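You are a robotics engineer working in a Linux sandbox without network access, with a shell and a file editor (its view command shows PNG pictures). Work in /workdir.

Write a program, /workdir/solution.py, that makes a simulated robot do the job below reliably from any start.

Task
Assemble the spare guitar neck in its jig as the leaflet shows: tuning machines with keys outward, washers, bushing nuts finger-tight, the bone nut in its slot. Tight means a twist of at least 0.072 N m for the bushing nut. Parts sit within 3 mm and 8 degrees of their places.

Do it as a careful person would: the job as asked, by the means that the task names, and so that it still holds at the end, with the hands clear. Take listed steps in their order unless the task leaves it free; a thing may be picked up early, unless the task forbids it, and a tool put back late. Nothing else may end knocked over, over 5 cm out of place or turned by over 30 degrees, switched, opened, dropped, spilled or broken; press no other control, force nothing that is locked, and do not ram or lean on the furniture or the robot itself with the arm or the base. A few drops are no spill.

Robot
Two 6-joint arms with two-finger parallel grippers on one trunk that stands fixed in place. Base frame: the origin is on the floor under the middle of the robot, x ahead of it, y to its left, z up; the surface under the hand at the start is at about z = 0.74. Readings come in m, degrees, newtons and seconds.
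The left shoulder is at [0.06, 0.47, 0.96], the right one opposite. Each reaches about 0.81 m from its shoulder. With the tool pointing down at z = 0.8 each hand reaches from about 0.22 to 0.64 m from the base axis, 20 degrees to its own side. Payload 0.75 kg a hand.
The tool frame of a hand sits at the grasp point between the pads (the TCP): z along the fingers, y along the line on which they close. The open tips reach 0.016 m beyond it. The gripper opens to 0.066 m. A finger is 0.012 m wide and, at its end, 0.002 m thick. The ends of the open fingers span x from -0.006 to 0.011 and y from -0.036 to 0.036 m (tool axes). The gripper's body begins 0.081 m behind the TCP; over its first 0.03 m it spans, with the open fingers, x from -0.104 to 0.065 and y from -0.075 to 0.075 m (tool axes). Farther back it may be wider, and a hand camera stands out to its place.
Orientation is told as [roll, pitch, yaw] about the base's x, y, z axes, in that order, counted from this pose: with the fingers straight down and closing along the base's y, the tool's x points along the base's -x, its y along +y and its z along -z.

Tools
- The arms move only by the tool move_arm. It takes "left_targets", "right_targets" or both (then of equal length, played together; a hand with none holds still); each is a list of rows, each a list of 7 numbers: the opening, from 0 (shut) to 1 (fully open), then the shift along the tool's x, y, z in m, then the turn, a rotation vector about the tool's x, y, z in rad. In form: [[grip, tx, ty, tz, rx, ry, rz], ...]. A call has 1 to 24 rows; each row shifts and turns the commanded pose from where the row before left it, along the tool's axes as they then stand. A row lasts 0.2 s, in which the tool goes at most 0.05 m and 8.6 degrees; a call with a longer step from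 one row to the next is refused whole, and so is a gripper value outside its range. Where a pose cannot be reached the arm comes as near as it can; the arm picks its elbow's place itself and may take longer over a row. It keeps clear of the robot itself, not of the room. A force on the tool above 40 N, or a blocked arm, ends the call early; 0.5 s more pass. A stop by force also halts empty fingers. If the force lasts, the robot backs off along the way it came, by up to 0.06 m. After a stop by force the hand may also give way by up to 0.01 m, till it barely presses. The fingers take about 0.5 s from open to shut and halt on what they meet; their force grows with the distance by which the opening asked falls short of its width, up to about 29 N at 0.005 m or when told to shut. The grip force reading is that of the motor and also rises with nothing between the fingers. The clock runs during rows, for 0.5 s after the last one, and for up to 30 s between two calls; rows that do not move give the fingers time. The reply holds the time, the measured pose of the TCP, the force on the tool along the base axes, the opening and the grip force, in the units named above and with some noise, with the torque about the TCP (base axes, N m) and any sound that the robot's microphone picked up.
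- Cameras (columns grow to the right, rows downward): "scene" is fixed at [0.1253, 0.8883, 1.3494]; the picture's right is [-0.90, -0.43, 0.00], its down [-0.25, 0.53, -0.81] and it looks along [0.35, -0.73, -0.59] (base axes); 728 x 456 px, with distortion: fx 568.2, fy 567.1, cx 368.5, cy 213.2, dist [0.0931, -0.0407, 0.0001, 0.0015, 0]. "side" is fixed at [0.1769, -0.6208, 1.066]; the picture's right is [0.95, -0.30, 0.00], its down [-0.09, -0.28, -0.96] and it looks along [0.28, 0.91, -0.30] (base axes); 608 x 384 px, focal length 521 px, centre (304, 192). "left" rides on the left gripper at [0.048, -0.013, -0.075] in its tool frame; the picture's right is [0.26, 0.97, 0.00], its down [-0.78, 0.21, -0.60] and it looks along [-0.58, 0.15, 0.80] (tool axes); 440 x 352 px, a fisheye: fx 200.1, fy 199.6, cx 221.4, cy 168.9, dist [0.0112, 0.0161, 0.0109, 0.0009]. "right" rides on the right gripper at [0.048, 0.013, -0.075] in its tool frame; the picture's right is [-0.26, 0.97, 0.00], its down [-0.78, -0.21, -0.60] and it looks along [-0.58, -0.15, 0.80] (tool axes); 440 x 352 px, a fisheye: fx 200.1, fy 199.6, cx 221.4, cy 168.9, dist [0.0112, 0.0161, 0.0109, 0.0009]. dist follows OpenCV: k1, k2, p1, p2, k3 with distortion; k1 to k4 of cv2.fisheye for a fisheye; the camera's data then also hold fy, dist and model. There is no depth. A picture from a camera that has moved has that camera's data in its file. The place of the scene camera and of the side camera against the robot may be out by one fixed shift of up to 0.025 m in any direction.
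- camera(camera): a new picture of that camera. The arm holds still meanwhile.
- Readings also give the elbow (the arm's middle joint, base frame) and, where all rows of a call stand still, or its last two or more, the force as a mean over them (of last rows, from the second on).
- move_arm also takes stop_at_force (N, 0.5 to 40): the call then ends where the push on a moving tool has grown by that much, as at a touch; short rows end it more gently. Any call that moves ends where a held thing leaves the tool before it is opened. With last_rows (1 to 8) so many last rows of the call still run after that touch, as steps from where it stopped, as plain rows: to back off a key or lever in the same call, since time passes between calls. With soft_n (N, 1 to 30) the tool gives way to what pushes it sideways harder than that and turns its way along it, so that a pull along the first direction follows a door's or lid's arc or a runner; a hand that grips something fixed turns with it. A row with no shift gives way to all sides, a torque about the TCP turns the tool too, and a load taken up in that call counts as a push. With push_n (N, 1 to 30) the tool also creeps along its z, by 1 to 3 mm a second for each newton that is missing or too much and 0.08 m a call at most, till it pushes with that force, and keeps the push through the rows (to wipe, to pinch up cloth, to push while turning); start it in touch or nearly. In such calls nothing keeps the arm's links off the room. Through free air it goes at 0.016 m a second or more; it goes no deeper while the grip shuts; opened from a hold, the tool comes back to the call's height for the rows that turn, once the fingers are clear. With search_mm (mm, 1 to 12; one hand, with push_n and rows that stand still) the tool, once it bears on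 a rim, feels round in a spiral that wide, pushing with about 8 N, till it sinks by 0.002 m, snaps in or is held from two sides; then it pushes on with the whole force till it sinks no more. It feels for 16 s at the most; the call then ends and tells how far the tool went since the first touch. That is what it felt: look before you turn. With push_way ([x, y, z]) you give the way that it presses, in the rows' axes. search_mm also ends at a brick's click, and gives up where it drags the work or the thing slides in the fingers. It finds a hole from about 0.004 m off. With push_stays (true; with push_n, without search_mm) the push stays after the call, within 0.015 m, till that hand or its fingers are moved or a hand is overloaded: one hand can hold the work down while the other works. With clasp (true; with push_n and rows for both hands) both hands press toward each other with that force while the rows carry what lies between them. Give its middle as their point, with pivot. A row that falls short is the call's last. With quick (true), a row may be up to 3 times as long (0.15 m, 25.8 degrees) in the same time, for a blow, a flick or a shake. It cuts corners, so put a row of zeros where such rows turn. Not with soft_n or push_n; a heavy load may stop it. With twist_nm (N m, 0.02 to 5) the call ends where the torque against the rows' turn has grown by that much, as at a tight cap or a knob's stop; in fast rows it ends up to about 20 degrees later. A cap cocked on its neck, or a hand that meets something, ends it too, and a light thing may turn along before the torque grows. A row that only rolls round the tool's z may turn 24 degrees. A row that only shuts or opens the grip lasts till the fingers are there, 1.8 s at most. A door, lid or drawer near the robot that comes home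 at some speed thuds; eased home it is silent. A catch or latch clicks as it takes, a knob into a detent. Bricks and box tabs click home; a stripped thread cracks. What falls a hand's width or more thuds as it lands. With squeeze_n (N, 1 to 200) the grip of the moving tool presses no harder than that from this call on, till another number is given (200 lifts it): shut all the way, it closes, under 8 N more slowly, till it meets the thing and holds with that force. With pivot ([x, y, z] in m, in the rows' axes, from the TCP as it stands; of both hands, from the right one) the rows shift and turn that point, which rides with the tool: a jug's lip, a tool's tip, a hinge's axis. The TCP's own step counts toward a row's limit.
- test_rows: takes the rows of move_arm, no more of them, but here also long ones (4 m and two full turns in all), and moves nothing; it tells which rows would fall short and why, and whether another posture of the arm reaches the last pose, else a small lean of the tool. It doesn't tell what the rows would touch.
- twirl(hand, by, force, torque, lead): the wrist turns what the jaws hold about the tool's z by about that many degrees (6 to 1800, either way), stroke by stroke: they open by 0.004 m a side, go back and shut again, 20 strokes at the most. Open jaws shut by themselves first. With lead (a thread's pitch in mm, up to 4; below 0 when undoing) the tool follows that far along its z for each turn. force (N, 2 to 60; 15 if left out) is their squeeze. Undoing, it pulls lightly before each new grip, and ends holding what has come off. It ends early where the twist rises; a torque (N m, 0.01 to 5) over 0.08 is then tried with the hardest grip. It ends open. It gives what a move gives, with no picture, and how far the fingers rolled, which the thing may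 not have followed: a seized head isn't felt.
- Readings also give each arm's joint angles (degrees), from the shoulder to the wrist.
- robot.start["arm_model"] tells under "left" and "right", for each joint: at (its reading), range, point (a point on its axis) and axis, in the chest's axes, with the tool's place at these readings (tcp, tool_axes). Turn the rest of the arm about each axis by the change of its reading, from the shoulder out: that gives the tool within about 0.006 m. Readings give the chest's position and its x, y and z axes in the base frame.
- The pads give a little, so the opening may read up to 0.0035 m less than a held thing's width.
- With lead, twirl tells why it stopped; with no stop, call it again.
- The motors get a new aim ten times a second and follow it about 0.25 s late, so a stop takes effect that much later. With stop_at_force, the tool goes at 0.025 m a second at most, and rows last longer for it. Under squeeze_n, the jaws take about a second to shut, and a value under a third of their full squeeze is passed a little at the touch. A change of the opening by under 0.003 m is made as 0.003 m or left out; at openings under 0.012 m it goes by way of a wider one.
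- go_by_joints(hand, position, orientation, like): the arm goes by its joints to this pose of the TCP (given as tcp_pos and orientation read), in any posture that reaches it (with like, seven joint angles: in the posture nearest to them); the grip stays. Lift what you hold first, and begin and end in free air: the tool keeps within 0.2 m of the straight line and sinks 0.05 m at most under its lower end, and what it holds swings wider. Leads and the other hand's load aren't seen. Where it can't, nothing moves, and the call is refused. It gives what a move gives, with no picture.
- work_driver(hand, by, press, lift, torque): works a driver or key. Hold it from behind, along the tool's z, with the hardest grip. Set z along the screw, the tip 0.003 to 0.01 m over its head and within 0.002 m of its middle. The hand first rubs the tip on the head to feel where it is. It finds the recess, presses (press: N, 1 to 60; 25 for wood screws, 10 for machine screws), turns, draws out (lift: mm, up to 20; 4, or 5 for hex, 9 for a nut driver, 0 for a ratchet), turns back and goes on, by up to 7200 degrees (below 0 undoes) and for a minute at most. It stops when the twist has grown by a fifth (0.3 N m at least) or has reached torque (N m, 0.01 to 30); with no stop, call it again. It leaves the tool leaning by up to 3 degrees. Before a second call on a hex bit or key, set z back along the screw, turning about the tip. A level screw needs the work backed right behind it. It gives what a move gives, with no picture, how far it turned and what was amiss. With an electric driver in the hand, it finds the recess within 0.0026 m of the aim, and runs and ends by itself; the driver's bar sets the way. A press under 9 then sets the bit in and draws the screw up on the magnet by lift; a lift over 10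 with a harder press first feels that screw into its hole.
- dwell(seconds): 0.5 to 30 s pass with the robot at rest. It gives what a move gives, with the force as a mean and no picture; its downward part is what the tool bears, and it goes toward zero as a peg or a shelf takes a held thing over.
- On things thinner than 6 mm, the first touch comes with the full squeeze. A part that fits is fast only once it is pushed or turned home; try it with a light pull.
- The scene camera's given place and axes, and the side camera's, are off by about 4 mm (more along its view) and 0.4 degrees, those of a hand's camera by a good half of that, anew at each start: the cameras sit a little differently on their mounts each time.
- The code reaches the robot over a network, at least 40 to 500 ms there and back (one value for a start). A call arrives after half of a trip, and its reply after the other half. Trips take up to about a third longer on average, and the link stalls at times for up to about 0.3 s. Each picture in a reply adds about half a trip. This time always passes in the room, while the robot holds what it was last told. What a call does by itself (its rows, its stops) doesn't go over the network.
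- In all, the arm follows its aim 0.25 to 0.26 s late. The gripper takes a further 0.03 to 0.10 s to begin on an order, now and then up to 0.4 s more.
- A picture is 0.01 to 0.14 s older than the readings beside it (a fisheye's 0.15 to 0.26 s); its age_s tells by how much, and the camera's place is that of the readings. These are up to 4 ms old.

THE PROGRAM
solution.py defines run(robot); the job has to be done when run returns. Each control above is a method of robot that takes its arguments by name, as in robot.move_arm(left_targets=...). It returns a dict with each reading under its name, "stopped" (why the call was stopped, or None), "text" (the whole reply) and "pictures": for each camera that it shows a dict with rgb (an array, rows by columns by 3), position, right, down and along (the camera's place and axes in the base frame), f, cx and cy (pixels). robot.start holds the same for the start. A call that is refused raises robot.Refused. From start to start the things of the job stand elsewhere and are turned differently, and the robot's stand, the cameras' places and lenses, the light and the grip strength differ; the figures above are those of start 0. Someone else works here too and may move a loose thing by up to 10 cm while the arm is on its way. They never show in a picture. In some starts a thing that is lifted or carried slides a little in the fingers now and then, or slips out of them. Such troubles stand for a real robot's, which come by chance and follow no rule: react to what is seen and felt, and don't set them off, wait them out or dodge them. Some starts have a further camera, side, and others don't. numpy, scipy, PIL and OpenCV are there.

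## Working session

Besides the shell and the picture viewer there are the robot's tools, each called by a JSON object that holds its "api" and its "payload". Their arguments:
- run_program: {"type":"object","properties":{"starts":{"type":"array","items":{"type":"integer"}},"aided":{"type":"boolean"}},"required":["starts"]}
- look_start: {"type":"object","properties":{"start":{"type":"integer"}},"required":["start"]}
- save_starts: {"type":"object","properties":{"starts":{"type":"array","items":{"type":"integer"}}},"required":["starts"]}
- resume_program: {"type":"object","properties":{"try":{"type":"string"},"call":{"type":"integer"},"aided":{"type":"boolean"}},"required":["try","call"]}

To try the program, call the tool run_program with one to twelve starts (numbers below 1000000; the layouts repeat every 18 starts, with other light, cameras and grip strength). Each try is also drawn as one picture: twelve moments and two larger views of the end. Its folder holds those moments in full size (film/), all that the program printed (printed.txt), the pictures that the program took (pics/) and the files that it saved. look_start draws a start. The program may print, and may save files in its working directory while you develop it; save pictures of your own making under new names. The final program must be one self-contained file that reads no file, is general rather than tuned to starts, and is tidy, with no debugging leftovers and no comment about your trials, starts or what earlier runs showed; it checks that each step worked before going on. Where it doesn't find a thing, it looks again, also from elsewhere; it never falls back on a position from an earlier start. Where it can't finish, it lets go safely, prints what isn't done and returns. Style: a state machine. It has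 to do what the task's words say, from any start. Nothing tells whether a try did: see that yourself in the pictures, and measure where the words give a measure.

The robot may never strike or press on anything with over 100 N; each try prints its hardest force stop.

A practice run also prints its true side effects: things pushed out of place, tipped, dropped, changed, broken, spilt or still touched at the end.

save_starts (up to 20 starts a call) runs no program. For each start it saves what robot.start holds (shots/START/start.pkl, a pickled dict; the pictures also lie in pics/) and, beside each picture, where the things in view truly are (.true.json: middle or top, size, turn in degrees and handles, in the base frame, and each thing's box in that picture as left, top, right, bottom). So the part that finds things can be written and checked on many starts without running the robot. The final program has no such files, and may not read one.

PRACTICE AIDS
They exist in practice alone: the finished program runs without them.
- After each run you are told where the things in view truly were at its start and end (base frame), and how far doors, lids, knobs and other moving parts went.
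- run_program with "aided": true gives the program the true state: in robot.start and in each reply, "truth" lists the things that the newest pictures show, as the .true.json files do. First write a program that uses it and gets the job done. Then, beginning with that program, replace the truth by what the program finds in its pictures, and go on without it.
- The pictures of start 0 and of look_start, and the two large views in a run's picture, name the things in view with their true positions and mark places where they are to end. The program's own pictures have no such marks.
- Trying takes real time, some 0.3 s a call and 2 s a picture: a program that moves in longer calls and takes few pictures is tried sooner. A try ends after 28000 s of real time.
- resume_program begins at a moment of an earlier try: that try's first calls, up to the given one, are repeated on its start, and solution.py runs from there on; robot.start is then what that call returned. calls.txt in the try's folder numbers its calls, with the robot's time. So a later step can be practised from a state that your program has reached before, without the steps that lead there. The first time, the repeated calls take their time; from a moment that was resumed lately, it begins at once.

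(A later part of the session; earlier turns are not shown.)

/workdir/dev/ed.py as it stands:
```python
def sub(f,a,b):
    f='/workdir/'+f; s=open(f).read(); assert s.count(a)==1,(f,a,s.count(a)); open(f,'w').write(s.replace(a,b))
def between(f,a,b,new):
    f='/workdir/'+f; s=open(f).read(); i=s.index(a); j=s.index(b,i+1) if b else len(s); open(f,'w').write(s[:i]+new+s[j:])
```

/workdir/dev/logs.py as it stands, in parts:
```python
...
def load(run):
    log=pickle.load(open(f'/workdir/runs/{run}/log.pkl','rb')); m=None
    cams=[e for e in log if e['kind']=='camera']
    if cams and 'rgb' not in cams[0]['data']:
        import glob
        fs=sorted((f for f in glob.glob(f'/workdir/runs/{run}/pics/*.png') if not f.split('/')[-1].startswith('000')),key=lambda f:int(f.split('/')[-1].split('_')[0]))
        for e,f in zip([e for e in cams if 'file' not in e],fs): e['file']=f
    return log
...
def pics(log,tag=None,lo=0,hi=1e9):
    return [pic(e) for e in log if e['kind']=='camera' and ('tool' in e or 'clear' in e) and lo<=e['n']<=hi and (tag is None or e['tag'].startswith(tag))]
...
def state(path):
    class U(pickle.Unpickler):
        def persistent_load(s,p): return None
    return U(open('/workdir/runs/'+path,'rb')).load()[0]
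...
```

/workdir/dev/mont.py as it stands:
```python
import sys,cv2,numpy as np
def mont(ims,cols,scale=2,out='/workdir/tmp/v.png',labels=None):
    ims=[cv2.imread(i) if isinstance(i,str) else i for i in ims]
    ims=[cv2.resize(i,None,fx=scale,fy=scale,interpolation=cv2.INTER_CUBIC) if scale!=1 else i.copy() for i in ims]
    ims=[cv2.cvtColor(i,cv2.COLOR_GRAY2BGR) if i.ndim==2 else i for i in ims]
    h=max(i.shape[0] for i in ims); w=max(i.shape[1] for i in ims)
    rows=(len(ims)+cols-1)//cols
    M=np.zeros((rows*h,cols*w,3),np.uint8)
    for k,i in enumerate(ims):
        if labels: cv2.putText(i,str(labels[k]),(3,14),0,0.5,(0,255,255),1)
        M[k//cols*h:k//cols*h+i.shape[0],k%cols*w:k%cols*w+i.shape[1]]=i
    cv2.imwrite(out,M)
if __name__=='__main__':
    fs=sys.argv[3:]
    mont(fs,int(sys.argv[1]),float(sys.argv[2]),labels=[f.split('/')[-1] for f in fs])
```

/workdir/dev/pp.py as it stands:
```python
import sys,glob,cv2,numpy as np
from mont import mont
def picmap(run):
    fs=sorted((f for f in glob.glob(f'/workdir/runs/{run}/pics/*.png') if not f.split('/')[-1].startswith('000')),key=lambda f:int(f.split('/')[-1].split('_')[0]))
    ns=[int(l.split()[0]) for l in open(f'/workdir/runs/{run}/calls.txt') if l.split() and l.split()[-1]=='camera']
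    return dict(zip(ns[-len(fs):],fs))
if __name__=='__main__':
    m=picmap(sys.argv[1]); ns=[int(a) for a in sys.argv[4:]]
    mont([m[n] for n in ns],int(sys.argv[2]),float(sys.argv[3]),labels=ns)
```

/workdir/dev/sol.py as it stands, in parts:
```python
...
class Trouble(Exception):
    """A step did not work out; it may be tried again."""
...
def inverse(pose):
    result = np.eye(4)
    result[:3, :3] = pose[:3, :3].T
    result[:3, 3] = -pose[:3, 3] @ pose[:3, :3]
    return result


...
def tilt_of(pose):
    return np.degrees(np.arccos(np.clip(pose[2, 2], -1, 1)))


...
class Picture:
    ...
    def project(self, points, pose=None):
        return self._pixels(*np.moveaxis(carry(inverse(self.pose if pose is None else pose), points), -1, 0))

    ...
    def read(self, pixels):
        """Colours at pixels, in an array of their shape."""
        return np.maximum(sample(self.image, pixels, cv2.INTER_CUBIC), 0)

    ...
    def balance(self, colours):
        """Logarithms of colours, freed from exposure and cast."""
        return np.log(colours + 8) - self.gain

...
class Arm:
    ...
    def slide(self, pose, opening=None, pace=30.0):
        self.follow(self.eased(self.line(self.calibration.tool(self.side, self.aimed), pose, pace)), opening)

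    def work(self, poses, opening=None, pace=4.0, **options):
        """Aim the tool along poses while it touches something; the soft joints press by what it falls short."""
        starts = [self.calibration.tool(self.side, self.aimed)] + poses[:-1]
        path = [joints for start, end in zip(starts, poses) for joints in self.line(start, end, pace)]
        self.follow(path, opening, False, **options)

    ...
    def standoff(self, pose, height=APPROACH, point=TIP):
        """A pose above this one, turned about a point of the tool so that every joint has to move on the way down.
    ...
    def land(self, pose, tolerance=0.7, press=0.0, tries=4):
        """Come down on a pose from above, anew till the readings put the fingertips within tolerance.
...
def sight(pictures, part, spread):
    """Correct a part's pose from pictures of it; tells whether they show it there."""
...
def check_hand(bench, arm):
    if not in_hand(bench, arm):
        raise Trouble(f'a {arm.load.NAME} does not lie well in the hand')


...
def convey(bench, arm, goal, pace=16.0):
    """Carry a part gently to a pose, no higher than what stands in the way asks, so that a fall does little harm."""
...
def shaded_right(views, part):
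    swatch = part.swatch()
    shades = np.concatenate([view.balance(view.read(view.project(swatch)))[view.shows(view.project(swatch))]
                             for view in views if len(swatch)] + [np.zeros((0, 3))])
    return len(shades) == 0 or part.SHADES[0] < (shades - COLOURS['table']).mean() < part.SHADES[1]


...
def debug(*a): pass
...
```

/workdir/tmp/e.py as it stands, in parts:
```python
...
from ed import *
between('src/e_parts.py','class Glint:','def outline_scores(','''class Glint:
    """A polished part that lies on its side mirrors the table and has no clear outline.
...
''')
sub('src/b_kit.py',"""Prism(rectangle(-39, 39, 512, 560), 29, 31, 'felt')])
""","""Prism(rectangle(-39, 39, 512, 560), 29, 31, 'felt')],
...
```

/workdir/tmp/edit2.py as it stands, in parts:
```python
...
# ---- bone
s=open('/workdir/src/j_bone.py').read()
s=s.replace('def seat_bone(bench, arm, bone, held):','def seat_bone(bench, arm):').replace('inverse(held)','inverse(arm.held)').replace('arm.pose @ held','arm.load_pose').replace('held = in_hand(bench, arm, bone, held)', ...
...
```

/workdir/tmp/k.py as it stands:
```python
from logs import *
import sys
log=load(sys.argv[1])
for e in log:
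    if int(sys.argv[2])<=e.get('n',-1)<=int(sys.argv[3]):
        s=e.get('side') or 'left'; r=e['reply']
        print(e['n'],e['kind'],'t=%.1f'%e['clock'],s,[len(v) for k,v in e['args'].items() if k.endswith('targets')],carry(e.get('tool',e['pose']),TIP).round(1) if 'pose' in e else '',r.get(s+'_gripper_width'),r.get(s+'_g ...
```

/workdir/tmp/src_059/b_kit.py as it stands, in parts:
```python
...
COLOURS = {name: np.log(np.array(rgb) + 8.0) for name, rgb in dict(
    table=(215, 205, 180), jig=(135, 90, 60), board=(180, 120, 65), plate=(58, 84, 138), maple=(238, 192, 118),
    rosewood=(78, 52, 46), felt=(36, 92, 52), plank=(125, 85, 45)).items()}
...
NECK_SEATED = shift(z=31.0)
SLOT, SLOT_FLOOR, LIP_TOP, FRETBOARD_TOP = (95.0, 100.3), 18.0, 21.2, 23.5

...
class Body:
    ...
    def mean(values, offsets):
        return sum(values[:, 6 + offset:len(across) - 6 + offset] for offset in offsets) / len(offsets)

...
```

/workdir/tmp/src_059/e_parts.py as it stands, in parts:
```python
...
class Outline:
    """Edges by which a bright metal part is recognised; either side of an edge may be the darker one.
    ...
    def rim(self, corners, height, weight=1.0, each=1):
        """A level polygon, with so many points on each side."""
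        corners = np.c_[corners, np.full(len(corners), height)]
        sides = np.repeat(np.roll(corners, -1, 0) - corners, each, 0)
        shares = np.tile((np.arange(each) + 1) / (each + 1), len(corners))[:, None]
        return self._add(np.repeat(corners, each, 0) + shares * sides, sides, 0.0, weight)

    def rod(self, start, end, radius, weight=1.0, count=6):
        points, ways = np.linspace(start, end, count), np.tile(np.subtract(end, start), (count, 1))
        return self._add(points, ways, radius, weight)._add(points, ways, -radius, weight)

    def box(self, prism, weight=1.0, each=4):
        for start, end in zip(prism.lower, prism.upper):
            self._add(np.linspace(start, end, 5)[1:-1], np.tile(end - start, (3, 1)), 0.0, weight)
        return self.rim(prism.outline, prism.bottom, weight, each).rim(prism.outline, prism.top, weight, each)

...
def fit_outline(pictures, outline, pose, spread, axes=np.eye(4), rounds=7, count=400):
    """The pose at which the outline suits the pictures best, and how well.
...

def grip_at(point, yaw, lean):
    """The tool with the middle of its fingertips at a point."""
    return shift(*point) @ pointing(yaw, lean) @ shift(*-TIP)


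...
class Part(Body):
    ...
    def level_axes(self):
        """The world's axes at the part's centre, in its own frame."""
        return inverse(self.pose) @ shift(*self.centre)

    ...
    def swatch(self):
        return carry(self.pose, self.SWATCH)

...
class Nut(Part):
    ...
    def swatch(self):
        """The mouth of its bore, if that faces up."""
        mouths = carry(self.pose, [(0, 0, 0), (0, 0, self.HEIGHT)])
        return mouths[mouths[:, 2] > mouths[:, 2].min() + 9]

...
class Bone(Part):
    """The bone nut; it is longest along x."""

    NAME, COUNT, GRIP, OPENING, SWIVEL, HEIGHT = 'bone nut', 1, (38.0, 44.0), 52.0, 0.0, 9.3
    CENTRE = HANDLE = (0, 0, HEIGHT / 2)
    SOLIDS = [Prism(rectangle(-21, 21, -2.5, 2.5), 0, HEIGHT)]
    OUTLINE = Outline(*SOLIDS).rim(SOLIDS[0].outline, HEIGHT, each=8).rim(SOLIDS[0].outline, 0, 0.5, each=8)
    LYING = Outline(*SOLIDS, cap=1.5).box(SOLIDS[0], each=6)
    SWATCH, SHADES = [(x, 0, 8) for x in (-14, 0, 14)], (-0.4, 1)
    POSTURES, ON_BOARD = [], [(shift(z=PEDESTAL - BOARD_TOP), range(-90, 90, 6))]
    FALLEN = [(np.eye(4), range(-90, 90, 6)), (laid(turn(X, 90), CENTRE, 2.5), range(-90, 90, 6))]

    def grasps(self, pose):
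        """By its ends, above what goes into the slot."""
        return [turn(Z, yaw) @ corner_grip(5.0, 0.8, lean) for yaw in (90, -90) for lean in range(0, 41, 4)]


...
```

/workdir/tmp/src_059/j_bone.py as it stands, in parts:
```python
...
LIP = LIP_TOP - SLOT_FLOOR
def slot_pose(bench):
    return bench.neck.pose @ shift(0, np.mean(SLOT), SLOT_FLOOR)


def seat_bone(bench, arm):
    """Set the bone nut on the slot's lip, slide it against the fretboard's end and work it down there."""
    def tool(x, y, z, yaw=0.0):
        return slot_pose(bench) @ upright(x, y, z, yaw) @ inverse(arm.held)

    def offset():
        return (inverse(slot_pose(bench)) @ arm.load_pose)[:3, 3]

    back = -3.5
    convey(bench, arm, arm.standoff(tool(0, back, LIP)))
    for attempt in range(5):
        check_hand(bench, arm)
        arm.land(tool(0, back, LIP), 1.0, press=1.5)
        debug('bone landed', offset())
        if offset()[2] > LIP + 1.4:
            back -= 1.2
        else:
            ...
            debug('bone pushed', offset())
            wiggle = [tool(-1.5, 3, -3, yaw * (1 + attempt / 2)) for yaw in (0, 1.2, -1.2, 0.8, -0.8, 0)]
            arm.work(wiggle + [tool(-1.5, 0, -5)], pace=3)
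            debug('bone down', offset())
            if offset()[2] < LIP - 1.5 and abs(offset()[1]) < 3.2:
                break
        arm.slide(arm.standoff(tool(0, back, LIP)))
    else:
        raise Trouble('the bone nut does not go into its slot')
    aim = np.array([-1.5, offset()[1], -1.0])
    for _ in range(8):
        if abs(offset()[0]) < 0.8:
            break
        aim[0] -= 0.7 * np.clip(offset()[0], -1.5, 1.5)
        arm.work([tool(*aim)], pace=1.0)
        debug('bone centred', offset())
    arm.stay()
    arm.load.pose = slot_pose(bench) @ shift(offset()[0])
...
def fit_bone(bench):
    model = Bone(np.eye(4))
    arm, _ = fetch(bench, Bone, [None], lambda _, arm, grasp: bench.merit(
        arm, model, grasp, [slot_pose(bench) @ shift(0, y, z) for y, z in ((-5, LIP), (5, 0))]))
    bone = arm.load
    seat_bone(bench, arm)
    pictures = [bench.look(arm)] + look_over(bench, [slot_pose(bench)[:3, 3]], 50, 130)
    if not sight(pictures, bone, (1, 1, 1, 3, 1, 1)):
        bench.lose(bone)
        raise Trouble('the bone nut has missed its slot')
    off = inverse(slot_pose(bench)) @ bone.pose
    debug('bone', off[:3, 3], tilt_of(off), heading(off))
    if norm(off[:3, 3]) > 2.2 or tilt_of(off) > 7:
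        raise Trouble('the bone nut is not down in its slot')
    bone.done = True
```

```bash
cd /workdir; cat > tmp/e1.py <<'E'
from ed import *
sub('src/b_kit.py','(95.0, 100.3), 18.0, 21.2, 23.5','(95.0, 100.3), 18.7, 21.9, 23.5')
sub('src/e_parts.py','''    OUTLINE = Outline(*SOLIDS).rim(SOLIDS[0].outline, HEIGHT, each=8).rim(SOLIDS[0].outline, 0, 0.5, each=8)
    LYING = Outline(*SOLIDS, cap=1.5).box(SOLIDS[0], each=6)
''','''    OUTLINE, LYING = grooved(*SOLIDS), Outline(*SOLIDS, cap=1.5).box(*SOLIDS, each=6)
''')
sub('src/e_parts.py','''def grip_at(point''','''def grooved(block):
    """The outline of the bone nut: its long edges, its ends and the six grooves for the strings."""
    outline = Outline(block)
    for y, (height, weight) in itertools.product((-2.5, 2.5), ((block.top, 0.5), (0, 0.25))):
        outline.rod((-15.7, y, height), (15.7, y, height), 0, weight, 10)
    for x, radius in [(-21, 0), (21, 0)] + [(x, 0.5) for x in 7.05 * np.arange(-2.5, 3)]:
        outline.rod((x, -1.5, block.top), (x, 1.5, block.top), radius, 0.35, 3)
    return outline


def grip_at(point''')
between('src/j_bone.py','    back = -3.5','    else:\n        raise Trouble(\'the bone nut does not','''    convey(bench, arm, arm.standoff(tool(0, -3.5, LIP)))
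    for attempt, back in enumerate((-3.5, -3.5, -5, -2.5, -6)):
        check_hand(bench, arm)
        arm.land(tool(0, back, LIP), 1.0, press=1.5)
        debug('bone landed', offset())
        arm.work([tool(0, 4 + attempt, LIP - 2)], pace=1.5)
        debug('bone pushed', offset())
        wiggle = [tool(-1.5, 3, -3, yaw * (1 + attempt / 2)) for yaw in (0, 1.2, -1.2, 0.8, -0.8, 0)]
        arm.work(wiggle + [tool(-1.5, 0, -5)], pace=3)
        debug('bone down', offset())
        if offset()[2] < LIP - 1.7 and abs(offset()[1]) < 2.5 + attempt / 4:
            break
        arm.slide(arm.standoff(tool(0, back, LIP)))
''')
sub('src/j_bone.py','''    if not sight(pictures, bone, (1, 1, 1, 3, 1, 1)):''','''    if not (sight(pictures, bone, (1, 1, 1, 3, 1, 1)) and shaded_right(pictures, bone)):''')
E
cat dev/ed.py; dev/py tmp/e1.py; sed -n 10,45p src/j_bone.py; python3 build.py lib
cat > tmp/b5.py <<'E'
from logs import *
import glob
for s in (38,39,43,45,46,49,50,51,59,109):
    run='059_start%d'%s; log=load(run)
    ns=sorted(int(f.split('_')[-1][:-4]) for f in glob.glob('/workdir/runs/%s/state_*.pkl'%run))
    b=state('%s/state_%d.pkl'%(run,ns[-1])).bench
    for l in open('/workdir/runs/%s/debug.txt'%run):
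        w=l.split()
        if w[1]=='bone' and w[2].startswith('['):
            n=int(w[0]); P=pics(log,None,n-4,n)
            bone=Bone(slot_pose(b)); pose,sc=fit_outline(P,bone.outline,bone.pose,(1,1,1,3,1,1),bone.level_axes()); bone.pose=pose
            off=inverse(slot_pose(b))@pose
            sw=bone.swatch(); sh=[(v.balance(v.read(v.project(sw)))-COLOURS['table']).mean(1) for v in P]
            print(s,n,len(P),off[:3,3],round(tilt_of(off),1),round(sc,2),shaded_right(P,bone),np.array(sh).ravel())
E
dev/py tmp/b5.py
```

```text
def sub(f,a,b):
    f='/workdir/'+f; s=open(f).read(); assert s.count(a)==1,(f,a,s.count(a)); open(f,'w').write(s.replace(a,b))
def between(f,a,b,new):
    f='/workdir/'+f; s=open(f).read(); i=s.index(a); j=s.index(b,i+1) if b else len(s); open(f,'w').write(s[:i]+new+s[j:])


def seat_bone(bench, arm):
    """Set the bone nut on the slot's lip, slide it against the fretboard's end and work it down there."""
    def tool(x, y, z, yaw=0.0):
        return slot_pose(bench) @ upright(x, y, z, yaw) @ inverse(arm.held)

    def offset():
        return (inverse(slot_pose(bench)) @ arm.load_pose)[:3, 3]

    convey(bench, arm, arm.standoff(tool(0, -3.5, LIP)))
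    for attempt, back in enumerate((-3.5, -3.5, -5, -2.5, -6)):
        check_hand(bench, arm)
        arm.land(tool(0, back, LIP), 1.0, press=1.5)
        debug('bone landed', offset())
        arm.work([tool(0, 4 + attempt, LIP - 2)], pace=1.5)
        debug('bone pushed', offset())
        wiggle = [tool(-1.5, 3, -3, yaw * (1 + attempt / 2)) for yaw in (0, 1.2, -1.2, 0.8, -0.8, 0)]
        arm.work(wiggle + [tool(-1.5, 0, -5)], pace=3)
        debug('bone down', offset())
        if offset()[2] < LIP - 1.7 and abs(offset()[1]) < 2.5 + attempt / 4:
            break
        arm.slide(arm.standoff(tool(0, back, LIP)))
    else:
        raise Trouble('the bone nut does not go into its slot')
    aim = np.array([-1.5, offset()[1], -1.0])
    for _ in range(8):
        if abs(offset()[0]) < 0.8:
            break
        aim[0] -= 0.7 * np.clip(offset()[0], -1.5, 1.5)
        arm.work([tool(*aim)], pace=1.0)
        debug('bone centred', offset())
    arm.stay()
    arm.load.pose = slot_pose(bench) @ shift(offset()[0])
    release(bench, arm)

38 1131 2 [ 0.55 -0.48 -0.59] 1.6 1.15 True [-0.17 -0.1   0.07  0.15  0.2   0.1 ]
39 1172 2 [-0.19 -0.34 -1.03] 0.5 1.5 True [-0.06 -0.13  0.17  0.15  0.17  0.11]
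43 1302 2 [-0.5  -0.37 -0.39] 1.4 1.12 True [-0.32 -0.41 -0.04  0.17  0.19  0.11]
45 1170 2 [-1.11  0.26 -0.27] 2.6 1.4 True [-0.21 -0.32  0.12 -0.45 -0.33 -0.43]
46 1491 2 [-0.2   0.15 -0.66] 0.1 1.45 True [-0.2  -0.3  -0.01 -0.2  -0.21 -0.18]
46 1526 2 [0.39 0.25 0.41] 1.1 1.37 True [-0.23 -0.35 -0.21 -0.18 -0.22 -0.22]
46 1558 2 [-1.58 -0.44  0.09] 1.3 0.63 False [-1.62 -1.73 -1.34 -1.07 -1.8  -1.43]
49 1558 2 [-0.19 -0.1  -0.07] 2.7 1.42 True [-0.2  -0.17 -0.03 -0.08 -0.17 -0.37]
50 1327 2 [-0.26 -0.26 -0.59] 1.0 1.26 True [-0.24 -0.26  0.02 -0.29 -0.27 -0.23]
51 1258 2 [-0.78  0.41 -1.01] 2.3 1.31 True [0.2  0.08 0.18 0.   0.01 0.  ]
59 1235 2 [-0.18  0.11 -0.14] 2.0 1.62 True [-0.01  0.07  0.06  0.07  0.   -0.24]
109 1528 2 [ 0.01 -0.06 -0.66] 0.4 1.35 True [-0.21 -0.23  0.02  0.04 -0.02 -0.07]
```

```bash
cd /workdir; cat runs/059_start52/printed.txt | cut -c1-200 | head -30; grep -v "sight\|== state" runs/059_start52/debug.txt | sed -n '20,110p' | cut -c1-150
```

```text
machines: the fingers have missed a bushing nut
machines: stopped in row 9 (right hand): the held thing left the tool; the commanded pose is now the measured one
machines: the fingers have lost a tuning machine
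machines: stopped in row 5 (left hand): the held thing left the tool; the commanded pose is now the measured one
machines: a tuning machine is not where it was
machines: stopped in row 18 (left hand): the held thing left the tool; the commanded pose is now the measured one
machines: a tuning machine is not in sight
machines: a tuning machine is not in sight
machines: a tuning machine is not in sight
machines: a tuning machine is not in sight
machines: no tuning machine can be brought to its place
machines: no tuning machine can be brought to its place
Not done: a tuning machine is not in its pocket
Not done: the neck is not in the jig
Not done: a washer is not on its post
Not done: a washer is not on its post
Not done: a washer is not on its post
Not done: a washer is not on its post
Not done: a washer is not on its post
Not done: a washer is not on its post
Not done: a bushing nut is not tight
Not done: a bushing nut is not tight
Not done: a bushing nut is not tight
Not done: a bushing nut is not tight
Not done: a bushing nut is not tight
Not done: a bushing nut is not tight
Not done: a bone nut is not in its slot
65 found washer [-144.2  -43.8    7.7] 0 160
65 found bushing nut [-184.5  263.7   -0. ] 0 153
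65 found bushing nut [-120.3  173.6    7.7] 0 144
65 found bushing nut [-91.6 212.5  -0. ] 0 132
65 found bushing nut [-54.8  50.1  -0. ] 0 125
65 found bone nut [-134.9  -77.8   15.3] 0 122
65 found bushing nut [54.7 37.1 -0. ] 0 119
65 found bushing nut [55.5 74.1  0. ] 0 112
65 found washer [-103.5   -5.3   12.3] 35 104
65 fetch aside bushing nut [54.7 37.1 -0. ] 0 right 4 [-66.  92.] 4
67 rivals [(122, 0), (97, 90)]
73 landed [-0.5 -0.1  0.2]
74 picked [ 1.2 -0.6  0.4] 10.2
76 in hand [ 0.7  0.4  0.4 -0.  -0.  -0. ] 84 89
78 in hand [-0.  -0.1 -0.   0.   0.  -0. ] 107 113
82 put down [-64.9  91.7   0.3] 0 [ 1.1 -0.3  0.3]
84 fetch aside bushing nut [-54.8  50.1  -0. ] 0 right -4 [-66. 140.] -4
86 rivals [(136, 0), (83, 90)]
92 landed [-0.2  0.4 -0.6]
93 picked [-2.  -2.9 -1. ] 0.0
94 TROUBLE machines Trouble('the fingers have missed a bushing nut')
103 found bushing nut [-42.2  52.7   5.2] 90 82
103 fetch aside bushing nut [55.5 74.1  0. ] 0 right -12 [-66. 140.] -12
106 rivals [(192, 0), (126, 180), (93, 90)]
114 landed [0.5 0.2 0.5]
115 picked [-0.7  0.3  0.3] 11.2
117 in hand [ 0.2  0.1 -0.  -0.  -0.   0. ] 102 117
119 TROUBLE machines Stopped('stopped in row 9 (right hand): the held thing left the tool; the commanded pose is now the measured one')
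141 found bushing nut [-66.5 108.8   5.2] 90 103
141 fetch aside bushing nut [-42.2  52.7   5.2] 90 right -36 [ -66. -101.] 48
145 rivals [(176, 0), (133, 180), (92, 90)]
145 fetch aside bushing nut [-48.8  53.5  -0. ] 0 right 4 [-66. -76.] 4
147 rivals [(157, 0), (113, 180), (93, 90)]
161 landed [-0.  -0.5  0.4]
162 picked [-0.1 -0.1  0.4] 10.2
164 in hand [ 0.4  0.2 -0.2  0.   0.  -0. ] 89 89
167 in hand [ 0.  -0.1 -0.   0.  -0.  -0. ] 129 129
171 put down [-65.7 -76.   -0.8] 0 [ 0.3 -0.  -0.8]
173 fetch tuning machine [-144.   515.7    0. ] 0 (23.0, 40.0) left 4 [-66. 140.]
182 landed [-0.6 -0.2  0.4]
183 picked [-0.2  1.   0.4] 18.9
185 in hand [ 0.3  0.2  0.2 -0.  -0.   0. ] 100 105
188 in hand [ 0.8  0.   0.5 -0.   0.  -0. ] 94 97
192 put down [-66.3 139.4   0.4] 0 [-0.3 -0.6  0.4]
194 fetch tuning machine [-66.3 139.4   0. ] 0 (23.0, 40.0) right 8 None
204 landed [ 0.1 -0.2  0.4]
205 picked [-0.4  0.9  0.4] 18.9
207 in hand [ 0.2  0.1  0.1 -0.  -0.  -0. ] 115 124
210 TROUBLE machines Trouble('the fingers have lost a tuning machine')
218 put down [ -53.8 -124.3   -2.3] 0 [ 0.2 -0.4 -2.4]
224 found tuning machine [ -59.2 -127.8   -0. ] 0 119
224 fetch tuning machine [ -59.2 -127.8   -0. ] 0 (23.0, 40.0) right 16 None
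232 landed [-0.1 -0.6 -0.1]
233 picked [-0.5  0.1 -0.4] 18.9
235 in hand [-0.1  0.1 -0.1 -0.   0.   0. ] 88 89
238 in hand [ 0.2  0.1  0.2 -0.   0.   0. ] 89 94
245 seat [-0.4  0.4 -0.1] 0.1 -0.4
249 machine (23.0, 40.0) [-0.7  0.3 -0.3] 0.3 -0.1 [-0.6  0.2]
249 fetch tuning machine [-54.6 500.1   0. ] 0 (23.0, 0.0) left 0 [-66. 140.]
258 landed [-1.  -0.5  0.1]
259 picked [-0.6  0.5  0.3] 4.3
261 in hand [-0.7 -0.2  0.3 -0.  -0.   0. ] 115 117
264 in hand [ 0.2  0.5 -0.1  0.  -0.  -0. ] 126 124
268 put down [-67.1 139.7  -0.9] 0 [-1.1 -0.4 -0.9]
270 fetch tuning machine [-67.1 139.7   0. ] 0 (23.0, 0.0) right -8 None
280 landed [-0.  -0.1  0.3]
281 picked [-0.5 -0.1  0.1] 18.9
283 in hand [ 0.7  0.1 -0.2  0.  -0.   0. ] 108 121
288 in hand [-0.  -0.1  0.   0.  -0.   0. ] 110 118
295 seat [-0.6  0.3 -0.9] 0.5 -0.2
299 machine (23.0, 0.0) [-1.9  0.5 -1.3] 7.5 2.1 [ 2.2 -1.6]
299 fetch tuning machine [-139.7  474.1   -0. ] 0 (23.0, -40.0) left 0 [-66. 140.]
316 landed [-0.1  0.4 -0.5]
317 picked [-0.1  0.4 -0.4] 18.9
319 in hand [ 0.3 -0.1 -0.2 -0.  -0.  -0. ] 97 100
323 in hand [ 0.2  0.1 -0.1  0.  -0.   0. ] 117 127
327 put down [-65.8 140.7  -1.1] 0 [ 0.2  0.7 -1.1]
329 fetch tuning machine [-65.8 140.7   0. ] 0 (23.0, -40.0) right -8 None
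339 landed [ 0.6 -0.4 -0.1]
340 picked [ 0.2 -1.4  0.1] 18.9
342 in hand [ 0.3 -0.1 -0.1  0.  -0.  -0. ] 104 109
348 in hand [ 0.  -0.1 -0.   0.  -0.  -0. ] 122 136
355 seat [-0.3 -0.1 -0.9] 0.3 0.0
359 machine (23.0, -40.0) [-1.7  0.1 -0.7] 8.2 0.2 [ 3.3 -0.3]
368 machine (23.0, 0.0) [-0.6  0.3 -0.2] 1.5 -0.2 [0.1 0.9]
368 machine (23.0, -40.0) [-0.4 -0.7 -0.8] 0.5 1.3 [-0.4 -0.4]
368 machine (23.0, 40.0) [-0.6  0.2 -0.5] 3.2 0.5 [0.9 1.4]
368 fetch tuning machine [-140.5  403.5    0. ] 0 (-23.0, 40.0) left 0 [-66. 140.]
378 landed [-0.2  0.8 -0.4]
379 picked [ 0.3  0.1 -0.4] 18.9
381 in hand [ 0. -0. -0.  0.  0.  0.] 127 132
```

```bash
cd /workdir; cat > tmp/e1.py <<'E'
from ed import *
sub('src/e_parts.py',"for x in (-14, 0, 14)], (-0.4, 1)","for x in (-14, 0, 14)], (-0.5, 1)")
E
dev/py tmp/e1.py; grep -v "sight bu\|== state" runs/059_start52/debug.txt | awk '$1>381' | head -50 | cut -c1-150
```

```text
383 TROUBLE machines Stopped('stopped in row 5 (left hand): the held thing left the tool; the commanded pose is now the measured one')
392 found tuning machine [-154.7  419.6    9.8] 90 75
392 fetch tuning machine [-159.4  349.3    0. ] 0 (-23.0, 40.0) left 0 [-66. 140.]
395 sight tuning machine [-0.2 -0.8 -0.  -0.   0.   0.2] 0.01
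395 rivals []
395 TROUBLE machines Trouble('a tuning machine is not where it was')
405 found tuning machine [-167.8  287.6    0. ] 0 115
405 fetch tuning machine [-167.8  287.6    0. ] 0 (-23.0, 40.0) left -16 [-66. 140.]
407 sight tuning machine [ 0.4  0.3 -0.6 -0.   0.  -1.5] 1.18
409 sight tuning machine [ 0.3 -0.3 -0.3 -0.   0.   0.6] 1.11
413 landed [-0.2  0.1 -0.5]
414 picked [-0.3 -0.1 -0.6] 18.9
416 in hand [-0.9  0.2 -0.2 -0.   0.   0. ] 100 100
420 in hand [ 0.5 -0.3  0.1  0.  -0.   0. ] 104 104
424 put down [-66.2 139.8  -0.8] 0 [-0.2 -0.2 -0.8]
426 fetch tuning machine [-66.2 139.8   0. ] 0 (-23.0, 40.0) right 0 None
431 sight tuning machine [-0.6 -0.4 -0.1 -0.  -0.   0.9] 1.24
433 sight tuning machine [ 0.1  0.2 -0.4  0.   0.   1.2] 1.29
437 landed [-0.3  0.5  0.1]
438 picked [-0.2 -0.1 -0.6] 18.9
440 in hand [-0.4 -0.2  0.2  0.  -0.   0. ] 108 109
443 in hand [-0.1 -0.2  0.1  0.  -0.   0. ] 122 126
450 seat [-0.3 -0.4 -0.3] 0.4 0.0
454 sight tuning machine [ 0.5 -0.5 -0.6 -2.5 -1.5 -2.3] 1.25
454 machine (-23.0, 40.0) [-0.5  0.5 -0.6] 2.9 -2.3 [ 0.4 -1. ]
454 fetch tuning machine [-107.5  271.9    0. ] 0 (-23.0, 0.0) left 0 [-66. 140.]
459 sight tuning machine [-1.4  0.5 -0.8 -0.   0.  -0.7] 0.95
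461 sight tuning machine [ 1.  -0.7 -0.2  0.  -0.   0.4] 1.05
471 landed [0.5 0.4 0.1]
472 picked [-0.5  0.4  0. ] 18.9
474 in hand [-0.1 -0.   0.1  0.  -0.   0. ] 102 105
478 in hand [ 0.6  0.2 -0.3  0.   0.  -0. ] 110 123
482 put down [-66.5 139.3  -1. ] 0 [-0.6 -0.7 -1. ]
484 fetch tuning machine [-66.6 139.3   0. ] 0 (-23.0, 0.0) right -8 None
488 sight tuning machine [-0.3 -0.2 -0.6  0.   0.   1.2] 1.28
490 sight tuning machine [ 0.9  0.1 -0.3  0.  -0.  -0.2] 1.28
494 landed [-0.1 -0.4 -0.6]
495 picked [ 0.5  0.2 -0.6] 18.9
497 in hand [ 0.1 -0.2 -0.  -0.  -0.   0. ] 106 111
500 in hand [-0.1 -0.2  0.  -0.  -0.  -0. ] 134 143
507 seat [-0.4 -0.5 -0.9] 0.1 -0.1
511 sight tuning machine [ 0.6  0.1 -0.3  0.3 -1.9 -0.8] 1.41
511 machine (-23.0, 0.0) [-0.6 -0.1 -0.3] 1.9 -0.8 [0.6 0.1]
511 fetch aside tuning machine [-154.7  419.6    9.8] 90 left -36 [-151.  428.] 48
514 sight tuning machine [-0.7 -2.7 -0.2 -0.   0.  -1. ] 0.9
516 sight tuning machine [-0.4 -0.4 -0.1 -0.   0.  -0.2] 0.89
520 landed [ 0.8  0.2 -0.1]
521 picked [ 0.6  0.4 -0.2] 4.0
523 in hand [  0.6  -6.8   0.7 -15.1  -0.6   0. ] 67 67
525 TROUBLE machines Stopped('stopped in row 18 (left hand): the held thing left the tool; the commanded pose is now the measured one')
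```

```bash
cd /workdir; dev/py tmp/k.py 059_start52 511 535 | cut -c1-250; dev/py dev/pp.py 059_start52 4 1.0 514 516 523 $(awk '$1>523 && $NF=="camera"{print $1}' runs/059_start52/calls.txt | head -3)
```

```text
511 camera t=922.5 right [] [-20.5   1.8  55.8] None None None []
512 move_arm t=926.8 right [15] [-192.3 -260.5  175.5] 0.0298 0.0 [4.5, 2.2, 0.2] []
513 move_arm t=931.9 left [22] [-156.2  444.1   47.2] 0.0378 0.1 [0.4, -0.8, 3.9] []
514 camera t=931.9 left [] [-156.8  444.2   46.8] None None None []
515 move_arm t=933.9 left [5] [-155.4  441.6   22.2] 0.0378 0.1 [-1.4, 0.6, 1.6] []
516 camera t=933.9 left [] [-155.5  441.8   21.9] None None None []
517 go_by_joints t=935.3 left [] [-155.1  441.    14.5] 0.0378 0.0 [-5.0, -0.5, 2.0] []
518 move_arm t=936.1 left [1] [-155.   440.9   14.3] 0.0378 0.0 [-4.3, -0.4, 4.1] []
519 go_by_joints t=937.1 left [] [-153.9  441.2    7.6] 0.0378 0.1 [-4.2, 0.0, 3.2] []
520 move_arm t=937.9 left [1] [-153.8  441.1    7.4] 0.0378 0.1 [-3.6, -0.4, 3.9] []
521 move_arm t=939.4 left [3] [-154.1  441.3    7.2] 0.004 27.0 [-4.9, -1.3, 2.9] []
522 move_arm t=941.1 left [5] [-152.5  442.7   22.9] 0.0043 27.2 [4.1, -1.1, -6.6] []
523 camera t=941.1 left [] [-152.5  442.6   22.5] None None None []
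524 move_arm t=946.0 left [24]  0.0 21.5 [0.8, -0.9, -0.9] ['stopped in row 18 (left hand): the held thing left the tool; the commanded pose is now the measured one']
525 go_by_joints t=946.9 left [] [-285.6  462.1   69.9] 0.0 21.2 [-3.0, 1.6, 0.5] []
526 move_arm t=948.0 left [2] [-285.5  462.    69.9] 0.0 21.0 [-3.2, 0.7, 0.3] []
527 move_arm t=949.5 left [3] [-275.7  459.6   68.5] 0.0369 0.0 [7.8, -2.7, -4.6] []
528 move_arm t=951.4 left [6] [-276.3  459.5   97.5] 0.0381 0.1 [-0.1, 0.2, -6.0] []
529 move_arm t=952.4 right [2] [-193.4 -261.3  174.9] 0.0298 0.0 [-0.8, 0.2, -0.3] []
530 move_arm t=956.8 left [18] [-246.2  455.8  105.7] 0.066 0.1 [5.2, -3.7, -2.7] []
531 camera t=956.8 left [] [-246.3  455.8  105.7] None None None []
532 move_arm t=958.9 left [6] [-290.3  456.7  103.8] 0.066 0.0 [5.4, -2.7, -1.6] []
533 camera t=958.9 left [] [-290.3  456.7  103.8] None None None []
534 move_arm t=961.6 left [8] [-178.   456.8  104.2] 0.066 0.0 [-4.9, 2.6, 0.4] []
535 camera t=961.6 left [] [-177.9  456.8  104.4] None None None []
```

View /workdir/tmp/v.png

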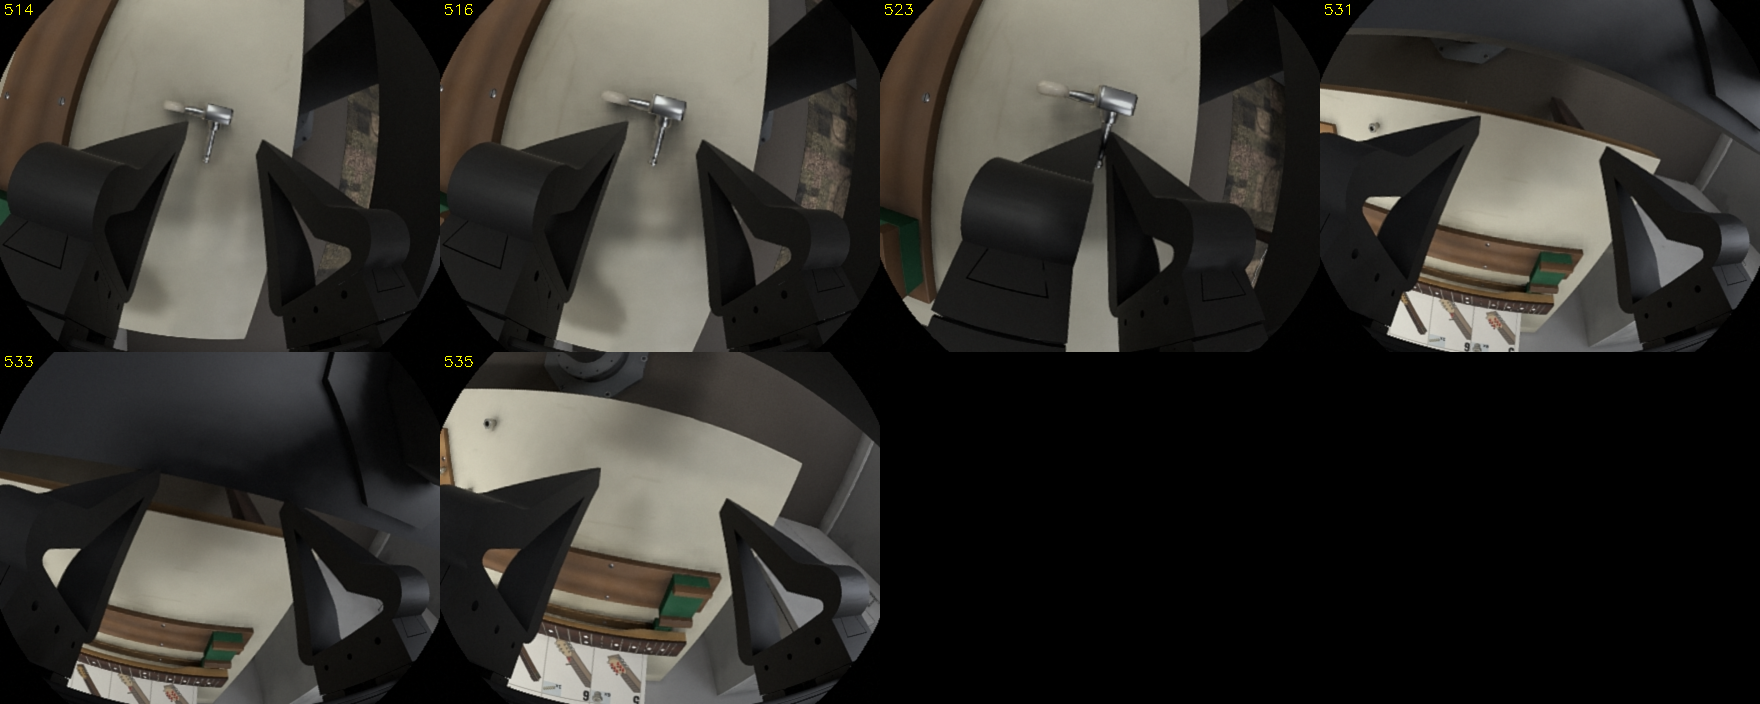

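```bash
cd /workdir; cat runs/059_start53/printed.txt | grep -v "Not done" | cut -c1-200 | head -30; grep -v "sight bu\|== state\|found" runs/059_start53/debug.txt | awk '$1>60' | head -130 | cut -c1-130
```

```text
machines: a tuning machine does not stand flat in its pocket
machines: a tuning machine is not in sight
machines: a tuning machine does not stand flat in its pocket
machines: a tuning machine is not in sight
machines: a tuning machine is not in sight
machines: a tuning machine is not in sight
machines: the right arm does not reach that far
64 table [-220. -400.] [262. 624.]
64 body 74 [114.1  -0.2  22. ] 0.5
64 body 58 [-132.   36.    0.] -0.5
64 bodies [116.3  -0.3  22. ] 0.0 [-134.6   35.1   -0. ] -0.0
64 fetch aside bushing nut [ 72.1 164.4   0. ] 0 left 16 [-66. 116.] 16
67 rivals [(136, 0), (84, 180), (89, 90)]
75 landed [-0.1  0.  -0. ]
76 picked [-0.3 -0.8 -0.4] 10.1
78 in hand [-0.  -0.3 -0.  -0.  -0.   0. ] 114 114
80 in hand [-0.1 -0.  -0.1 -0.   0.   0. ] 142 144
84 put down [-65.9 114.8   0.4] 0 [ 0.1 -1.1  0.4]
86 fetch tuning machine [-168.3  554.2    0. ] 0 (23.0, 40.0) left -32 None
88 sight tuning machine [-0.8  0.6 -0.7  0.   0.   1.6] 1.08
90 sight tuning machine [-0.7 -0.1 -0.2  0.   0.   0.5] 1.03
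94 landed [-0.1 -0.9  0.3]
95 picked [0.6 0.1 0.4] 18.9
97 in hand [-0.4  0.3 -0.  -0.   0.  -0. ] 84 88
100 in hand [-0.4 -0.2 -0.   0.   0.   0. ] 124 124
107 seat [-0.   0.  -0.2] 0.2 -0.0
111 sight tuning machine [-0.6 -0.3 -0.3 -0.5  2.7  0.8] 1.28
111 machine (23.0, 40.0) [-0.6 -0.3 -0.3] 2.8 0.8 [ 1. -0.]
111 fetch tuning machine [-77.  168.8   0. ] 0 (23.0, 0.0) left 8 [-66. 140.]
113 sight tuning machine [-0.5 -0.2 -0.2 -0.   0.   0.4] 1.14
115 sight tuning machine [ 0.1  0.2 -0.3 -0.   0.  -0. ] 1.02
125 landed [ 0.4 -0.5  1.2]
126 picked [ 0.1 -1.3  1. ] 18.8
128 in hand [ 0.9 -0.1 -0.6 -0.  -0.  -0. ] 128 129
130 in hand [ 0.3 -0.2 -0.2 -0.  -0.   0. ] 126 127
134 put down [-66.5 139.2  -1.2] 0 [-0.5 -0.8 -1.2]
136 fetch tuning machine [-66.5 139.2   0. ] 0 (23.0, 0.0) right 40 None
140 sight tuning machine [-0.3 -1.7 -0.6 -0.  -0.  -0. ] 0.9
142 sight tuning machine [ 0.3 -0.3 -0.1 -0.  -0.  -0.1] 0.93
152 landed [-0.8 -1.1 -0.8]
153 picked [-1.2 -1.4 -0.2] 18.7
155 in hand [ 0.1 -0.2  0.3 -0.   0.   0. ] 97 97
158 in hand [-5.   0.  -2.4 -0.  23.6  0. ] 104 104
165 seat [ 0.3 -0.  -1.5] 0.3 0.1
169 sight tuning machine [-0.  -0.4  0.1 -1.2  0.4 -2.6] 0.33
169 machine (23.0, 0.0) [0. 0. 0.] 0.0 0.0 [0. 0.]
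178 sight tuning machine [-0.1  0.2 -0.6 -0.2  0.2  0. ] 1.02
178 machine (23.0, 40.0) [-0.1  0.2 -0.6] 0.3 0.0 [0.1 0.3]
178 sight tuning machine [-0.1  0.7  0.4 -4.5  4.9  2. ] 0.05
178 machine (23.0, 0.0) [0. 0. 0.] 0.0 0.0 [0. 0.]
178 TROUBLE machines Trouble('a tuning machine does not stand flat in its pocket')
198 TROUBLE machines Missing('a tuning machine is not in sight')
258 fetch tuning machine [-174.  466.   -0.] 0 (23.0, 0.0) left -4 [-66. 140.]
261 sight tuning machine [-0.2 -0.6 -0.5  0.  -0.  -1. ] 1.28
263 sight tuning machine [ 0.2 -0.3 -0.4  0.  -0.   0.7] 1.35
267 landed [-1.  -0.4 -0.7]
268 picked [ 0.8  0.7 -0.6] 18.9
270 in hand [-0.5  0.  -0.  -0.   4.4 -0. ] 151 151
273 in hand [ 0.4 -0.  -0.1 -0.   0.  -0. ] 123 126
277 put down [-66.5 139.   -0.7] 0 [-0.5 -1.  -0.7]
279 fetch tuning machine [-66.5 139.    0. ] 0 (23.0, 0.0) right 40 None
283 sight tuning machine [ 0.9  0.1 -0.4 -0.   0.  -0.9] 0.72
285 sight tuning machine [-0.3 -1.3 -0.3  0.   0.   0.2] 1.05
289 landed [ 0.7  0.2 -0.4]
290 picked [ 0.2  0.1 -0.6] 18.8
292 in hand [ 0.4 -0.   0.8 -0.   0.  -0. ] 65 77
295 in hand [-0.3  0.  -0.7  0.  -0.  -0. ] 56 69
302 seat [0.7 0.2 0.3] 0.4 -0.2
306 sight tuning machine [ 0.3  0.7  0.5 -2.4 -4.7  0.9] 0.42
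306 machine (23.0, 0.0) [0. 0. 0.] 0.0 0.0 [0. 0.]
315 sight tuning machine [-0.4  0.  -0.3 -0.7  1.   0.8] 1.13
315 machine (23.0, 40.0) [-0.4  0.  -0.3] 1.2 0.8 [0.2 0.4]
315 sight tuning machine [-0.5  0.3 -0.4 -1.6  7.3 -0.2] 0.41
315 machine (23.0, 0.0) [0. 0. 0.] 0.0 0.0 [0. 0.]
315 TROUBLE machines Trouble('a tuning machine does not stand flat in its pocket')
335 TROUBLE machines Missing('a tuning machine is not in sight')
395 TROUBLE machines Missing('a tuning machine is not in sight')
454 TROUBLE machines Missing('a tuning machine is not in sight')
515 fetch tuning machine [-65.3 421.1   0. ] 0 (23.0, 0.0) left 4 [-66. 140.]
517 sight tuning machine [ 0.4  0.1 -0.6 -0.  -0.   1. ] 1.43
519 sight tuning machine [-0.1 -0.1 -0.1 -0.  -0.  -0.4] 1.21
529 landed [ 0.3  0.1 -0.5]
530 picked [-0.3 -0.2 -0.2] 18.8
532 in hand [ 1.  -0.  -0.6  0.  -0.   0. ] 136 138
535 in hand [-0.2  0.3  0.1 -0.   0.  -0. ] 138 138
539 put down [-66.3 139.   -0.8] 0 [-0.3 -1.  -0.8]
541 fetch tuning machine [-66.3 139.    0. ] 0 (23.0, 0.0) right 40 None
545 sight tuning machine [ 1.  -0.2 -0.6  0.  -0.  -1.5] 0.83
547 sight tuning machine [-0.2 -1.1 -0.2  0.   0.   1.4] 0.92
557 landed [-0.7 -0.4 -0.8]
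558 picked [ 0.2  0.8 -0.7] 18.8
560 in hand [ 0.1 -0.   0.3 -0.   0.  -0. ] 57 77
563 in hand [  6.2  -0.3   3.6   0.  -34.4   0. ] 125 125
563 TROUBLE machines Trouble('the right arm does not reach that far')
568 in hand [-0.   0.1 -0.   0.   0.  -0. ] 105 99
572 put down [ -53.1 -172.3   -1. ] 1 [ 1.  -0.2 -1.3]
```

```bash
cd /workdir; grep "fetch tuning" runs/049_start269/debug.txt | cut -c1-130; for s in 38 39 43 45 46 49 50 51 59 109; do echo $s $(grep "fetch tuning.*None" runs/059_start$s/debug.txt | sed 's/.*) //; s/ None//'); done;  dev/py dev/pp.py 059_start53 4 1.0 140 142 155 158 169 292 295 306 560 563 568
```

```text
38 left 28 left 28 right 32 right 12 left -16 left 16 right 32 right 32
39 left -28 right 36 right 32 right 24 right -28 left -16 left 40 right 36
43 left -32 right -32 right 36 left -16 left -32 right -24
45 left 32 right -32 right -24 right 32 right -32 right 32 right 12 left -16 left 40 right -8
46 left 32 right 36 right 16 left 20 left 40 right 24
49 right 0 right -8 right 24 right 4 right -8 right -8
50 left -32 right 32 right 32 left 20 left 40 right -24
51 left -32 right 36 right 12 left -20 left 40 right 36
59 right 20 right -8 right -8 right 0 right -8 right -8
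109 left -32 right 32 right 16 left -16 left 40 right -24
```

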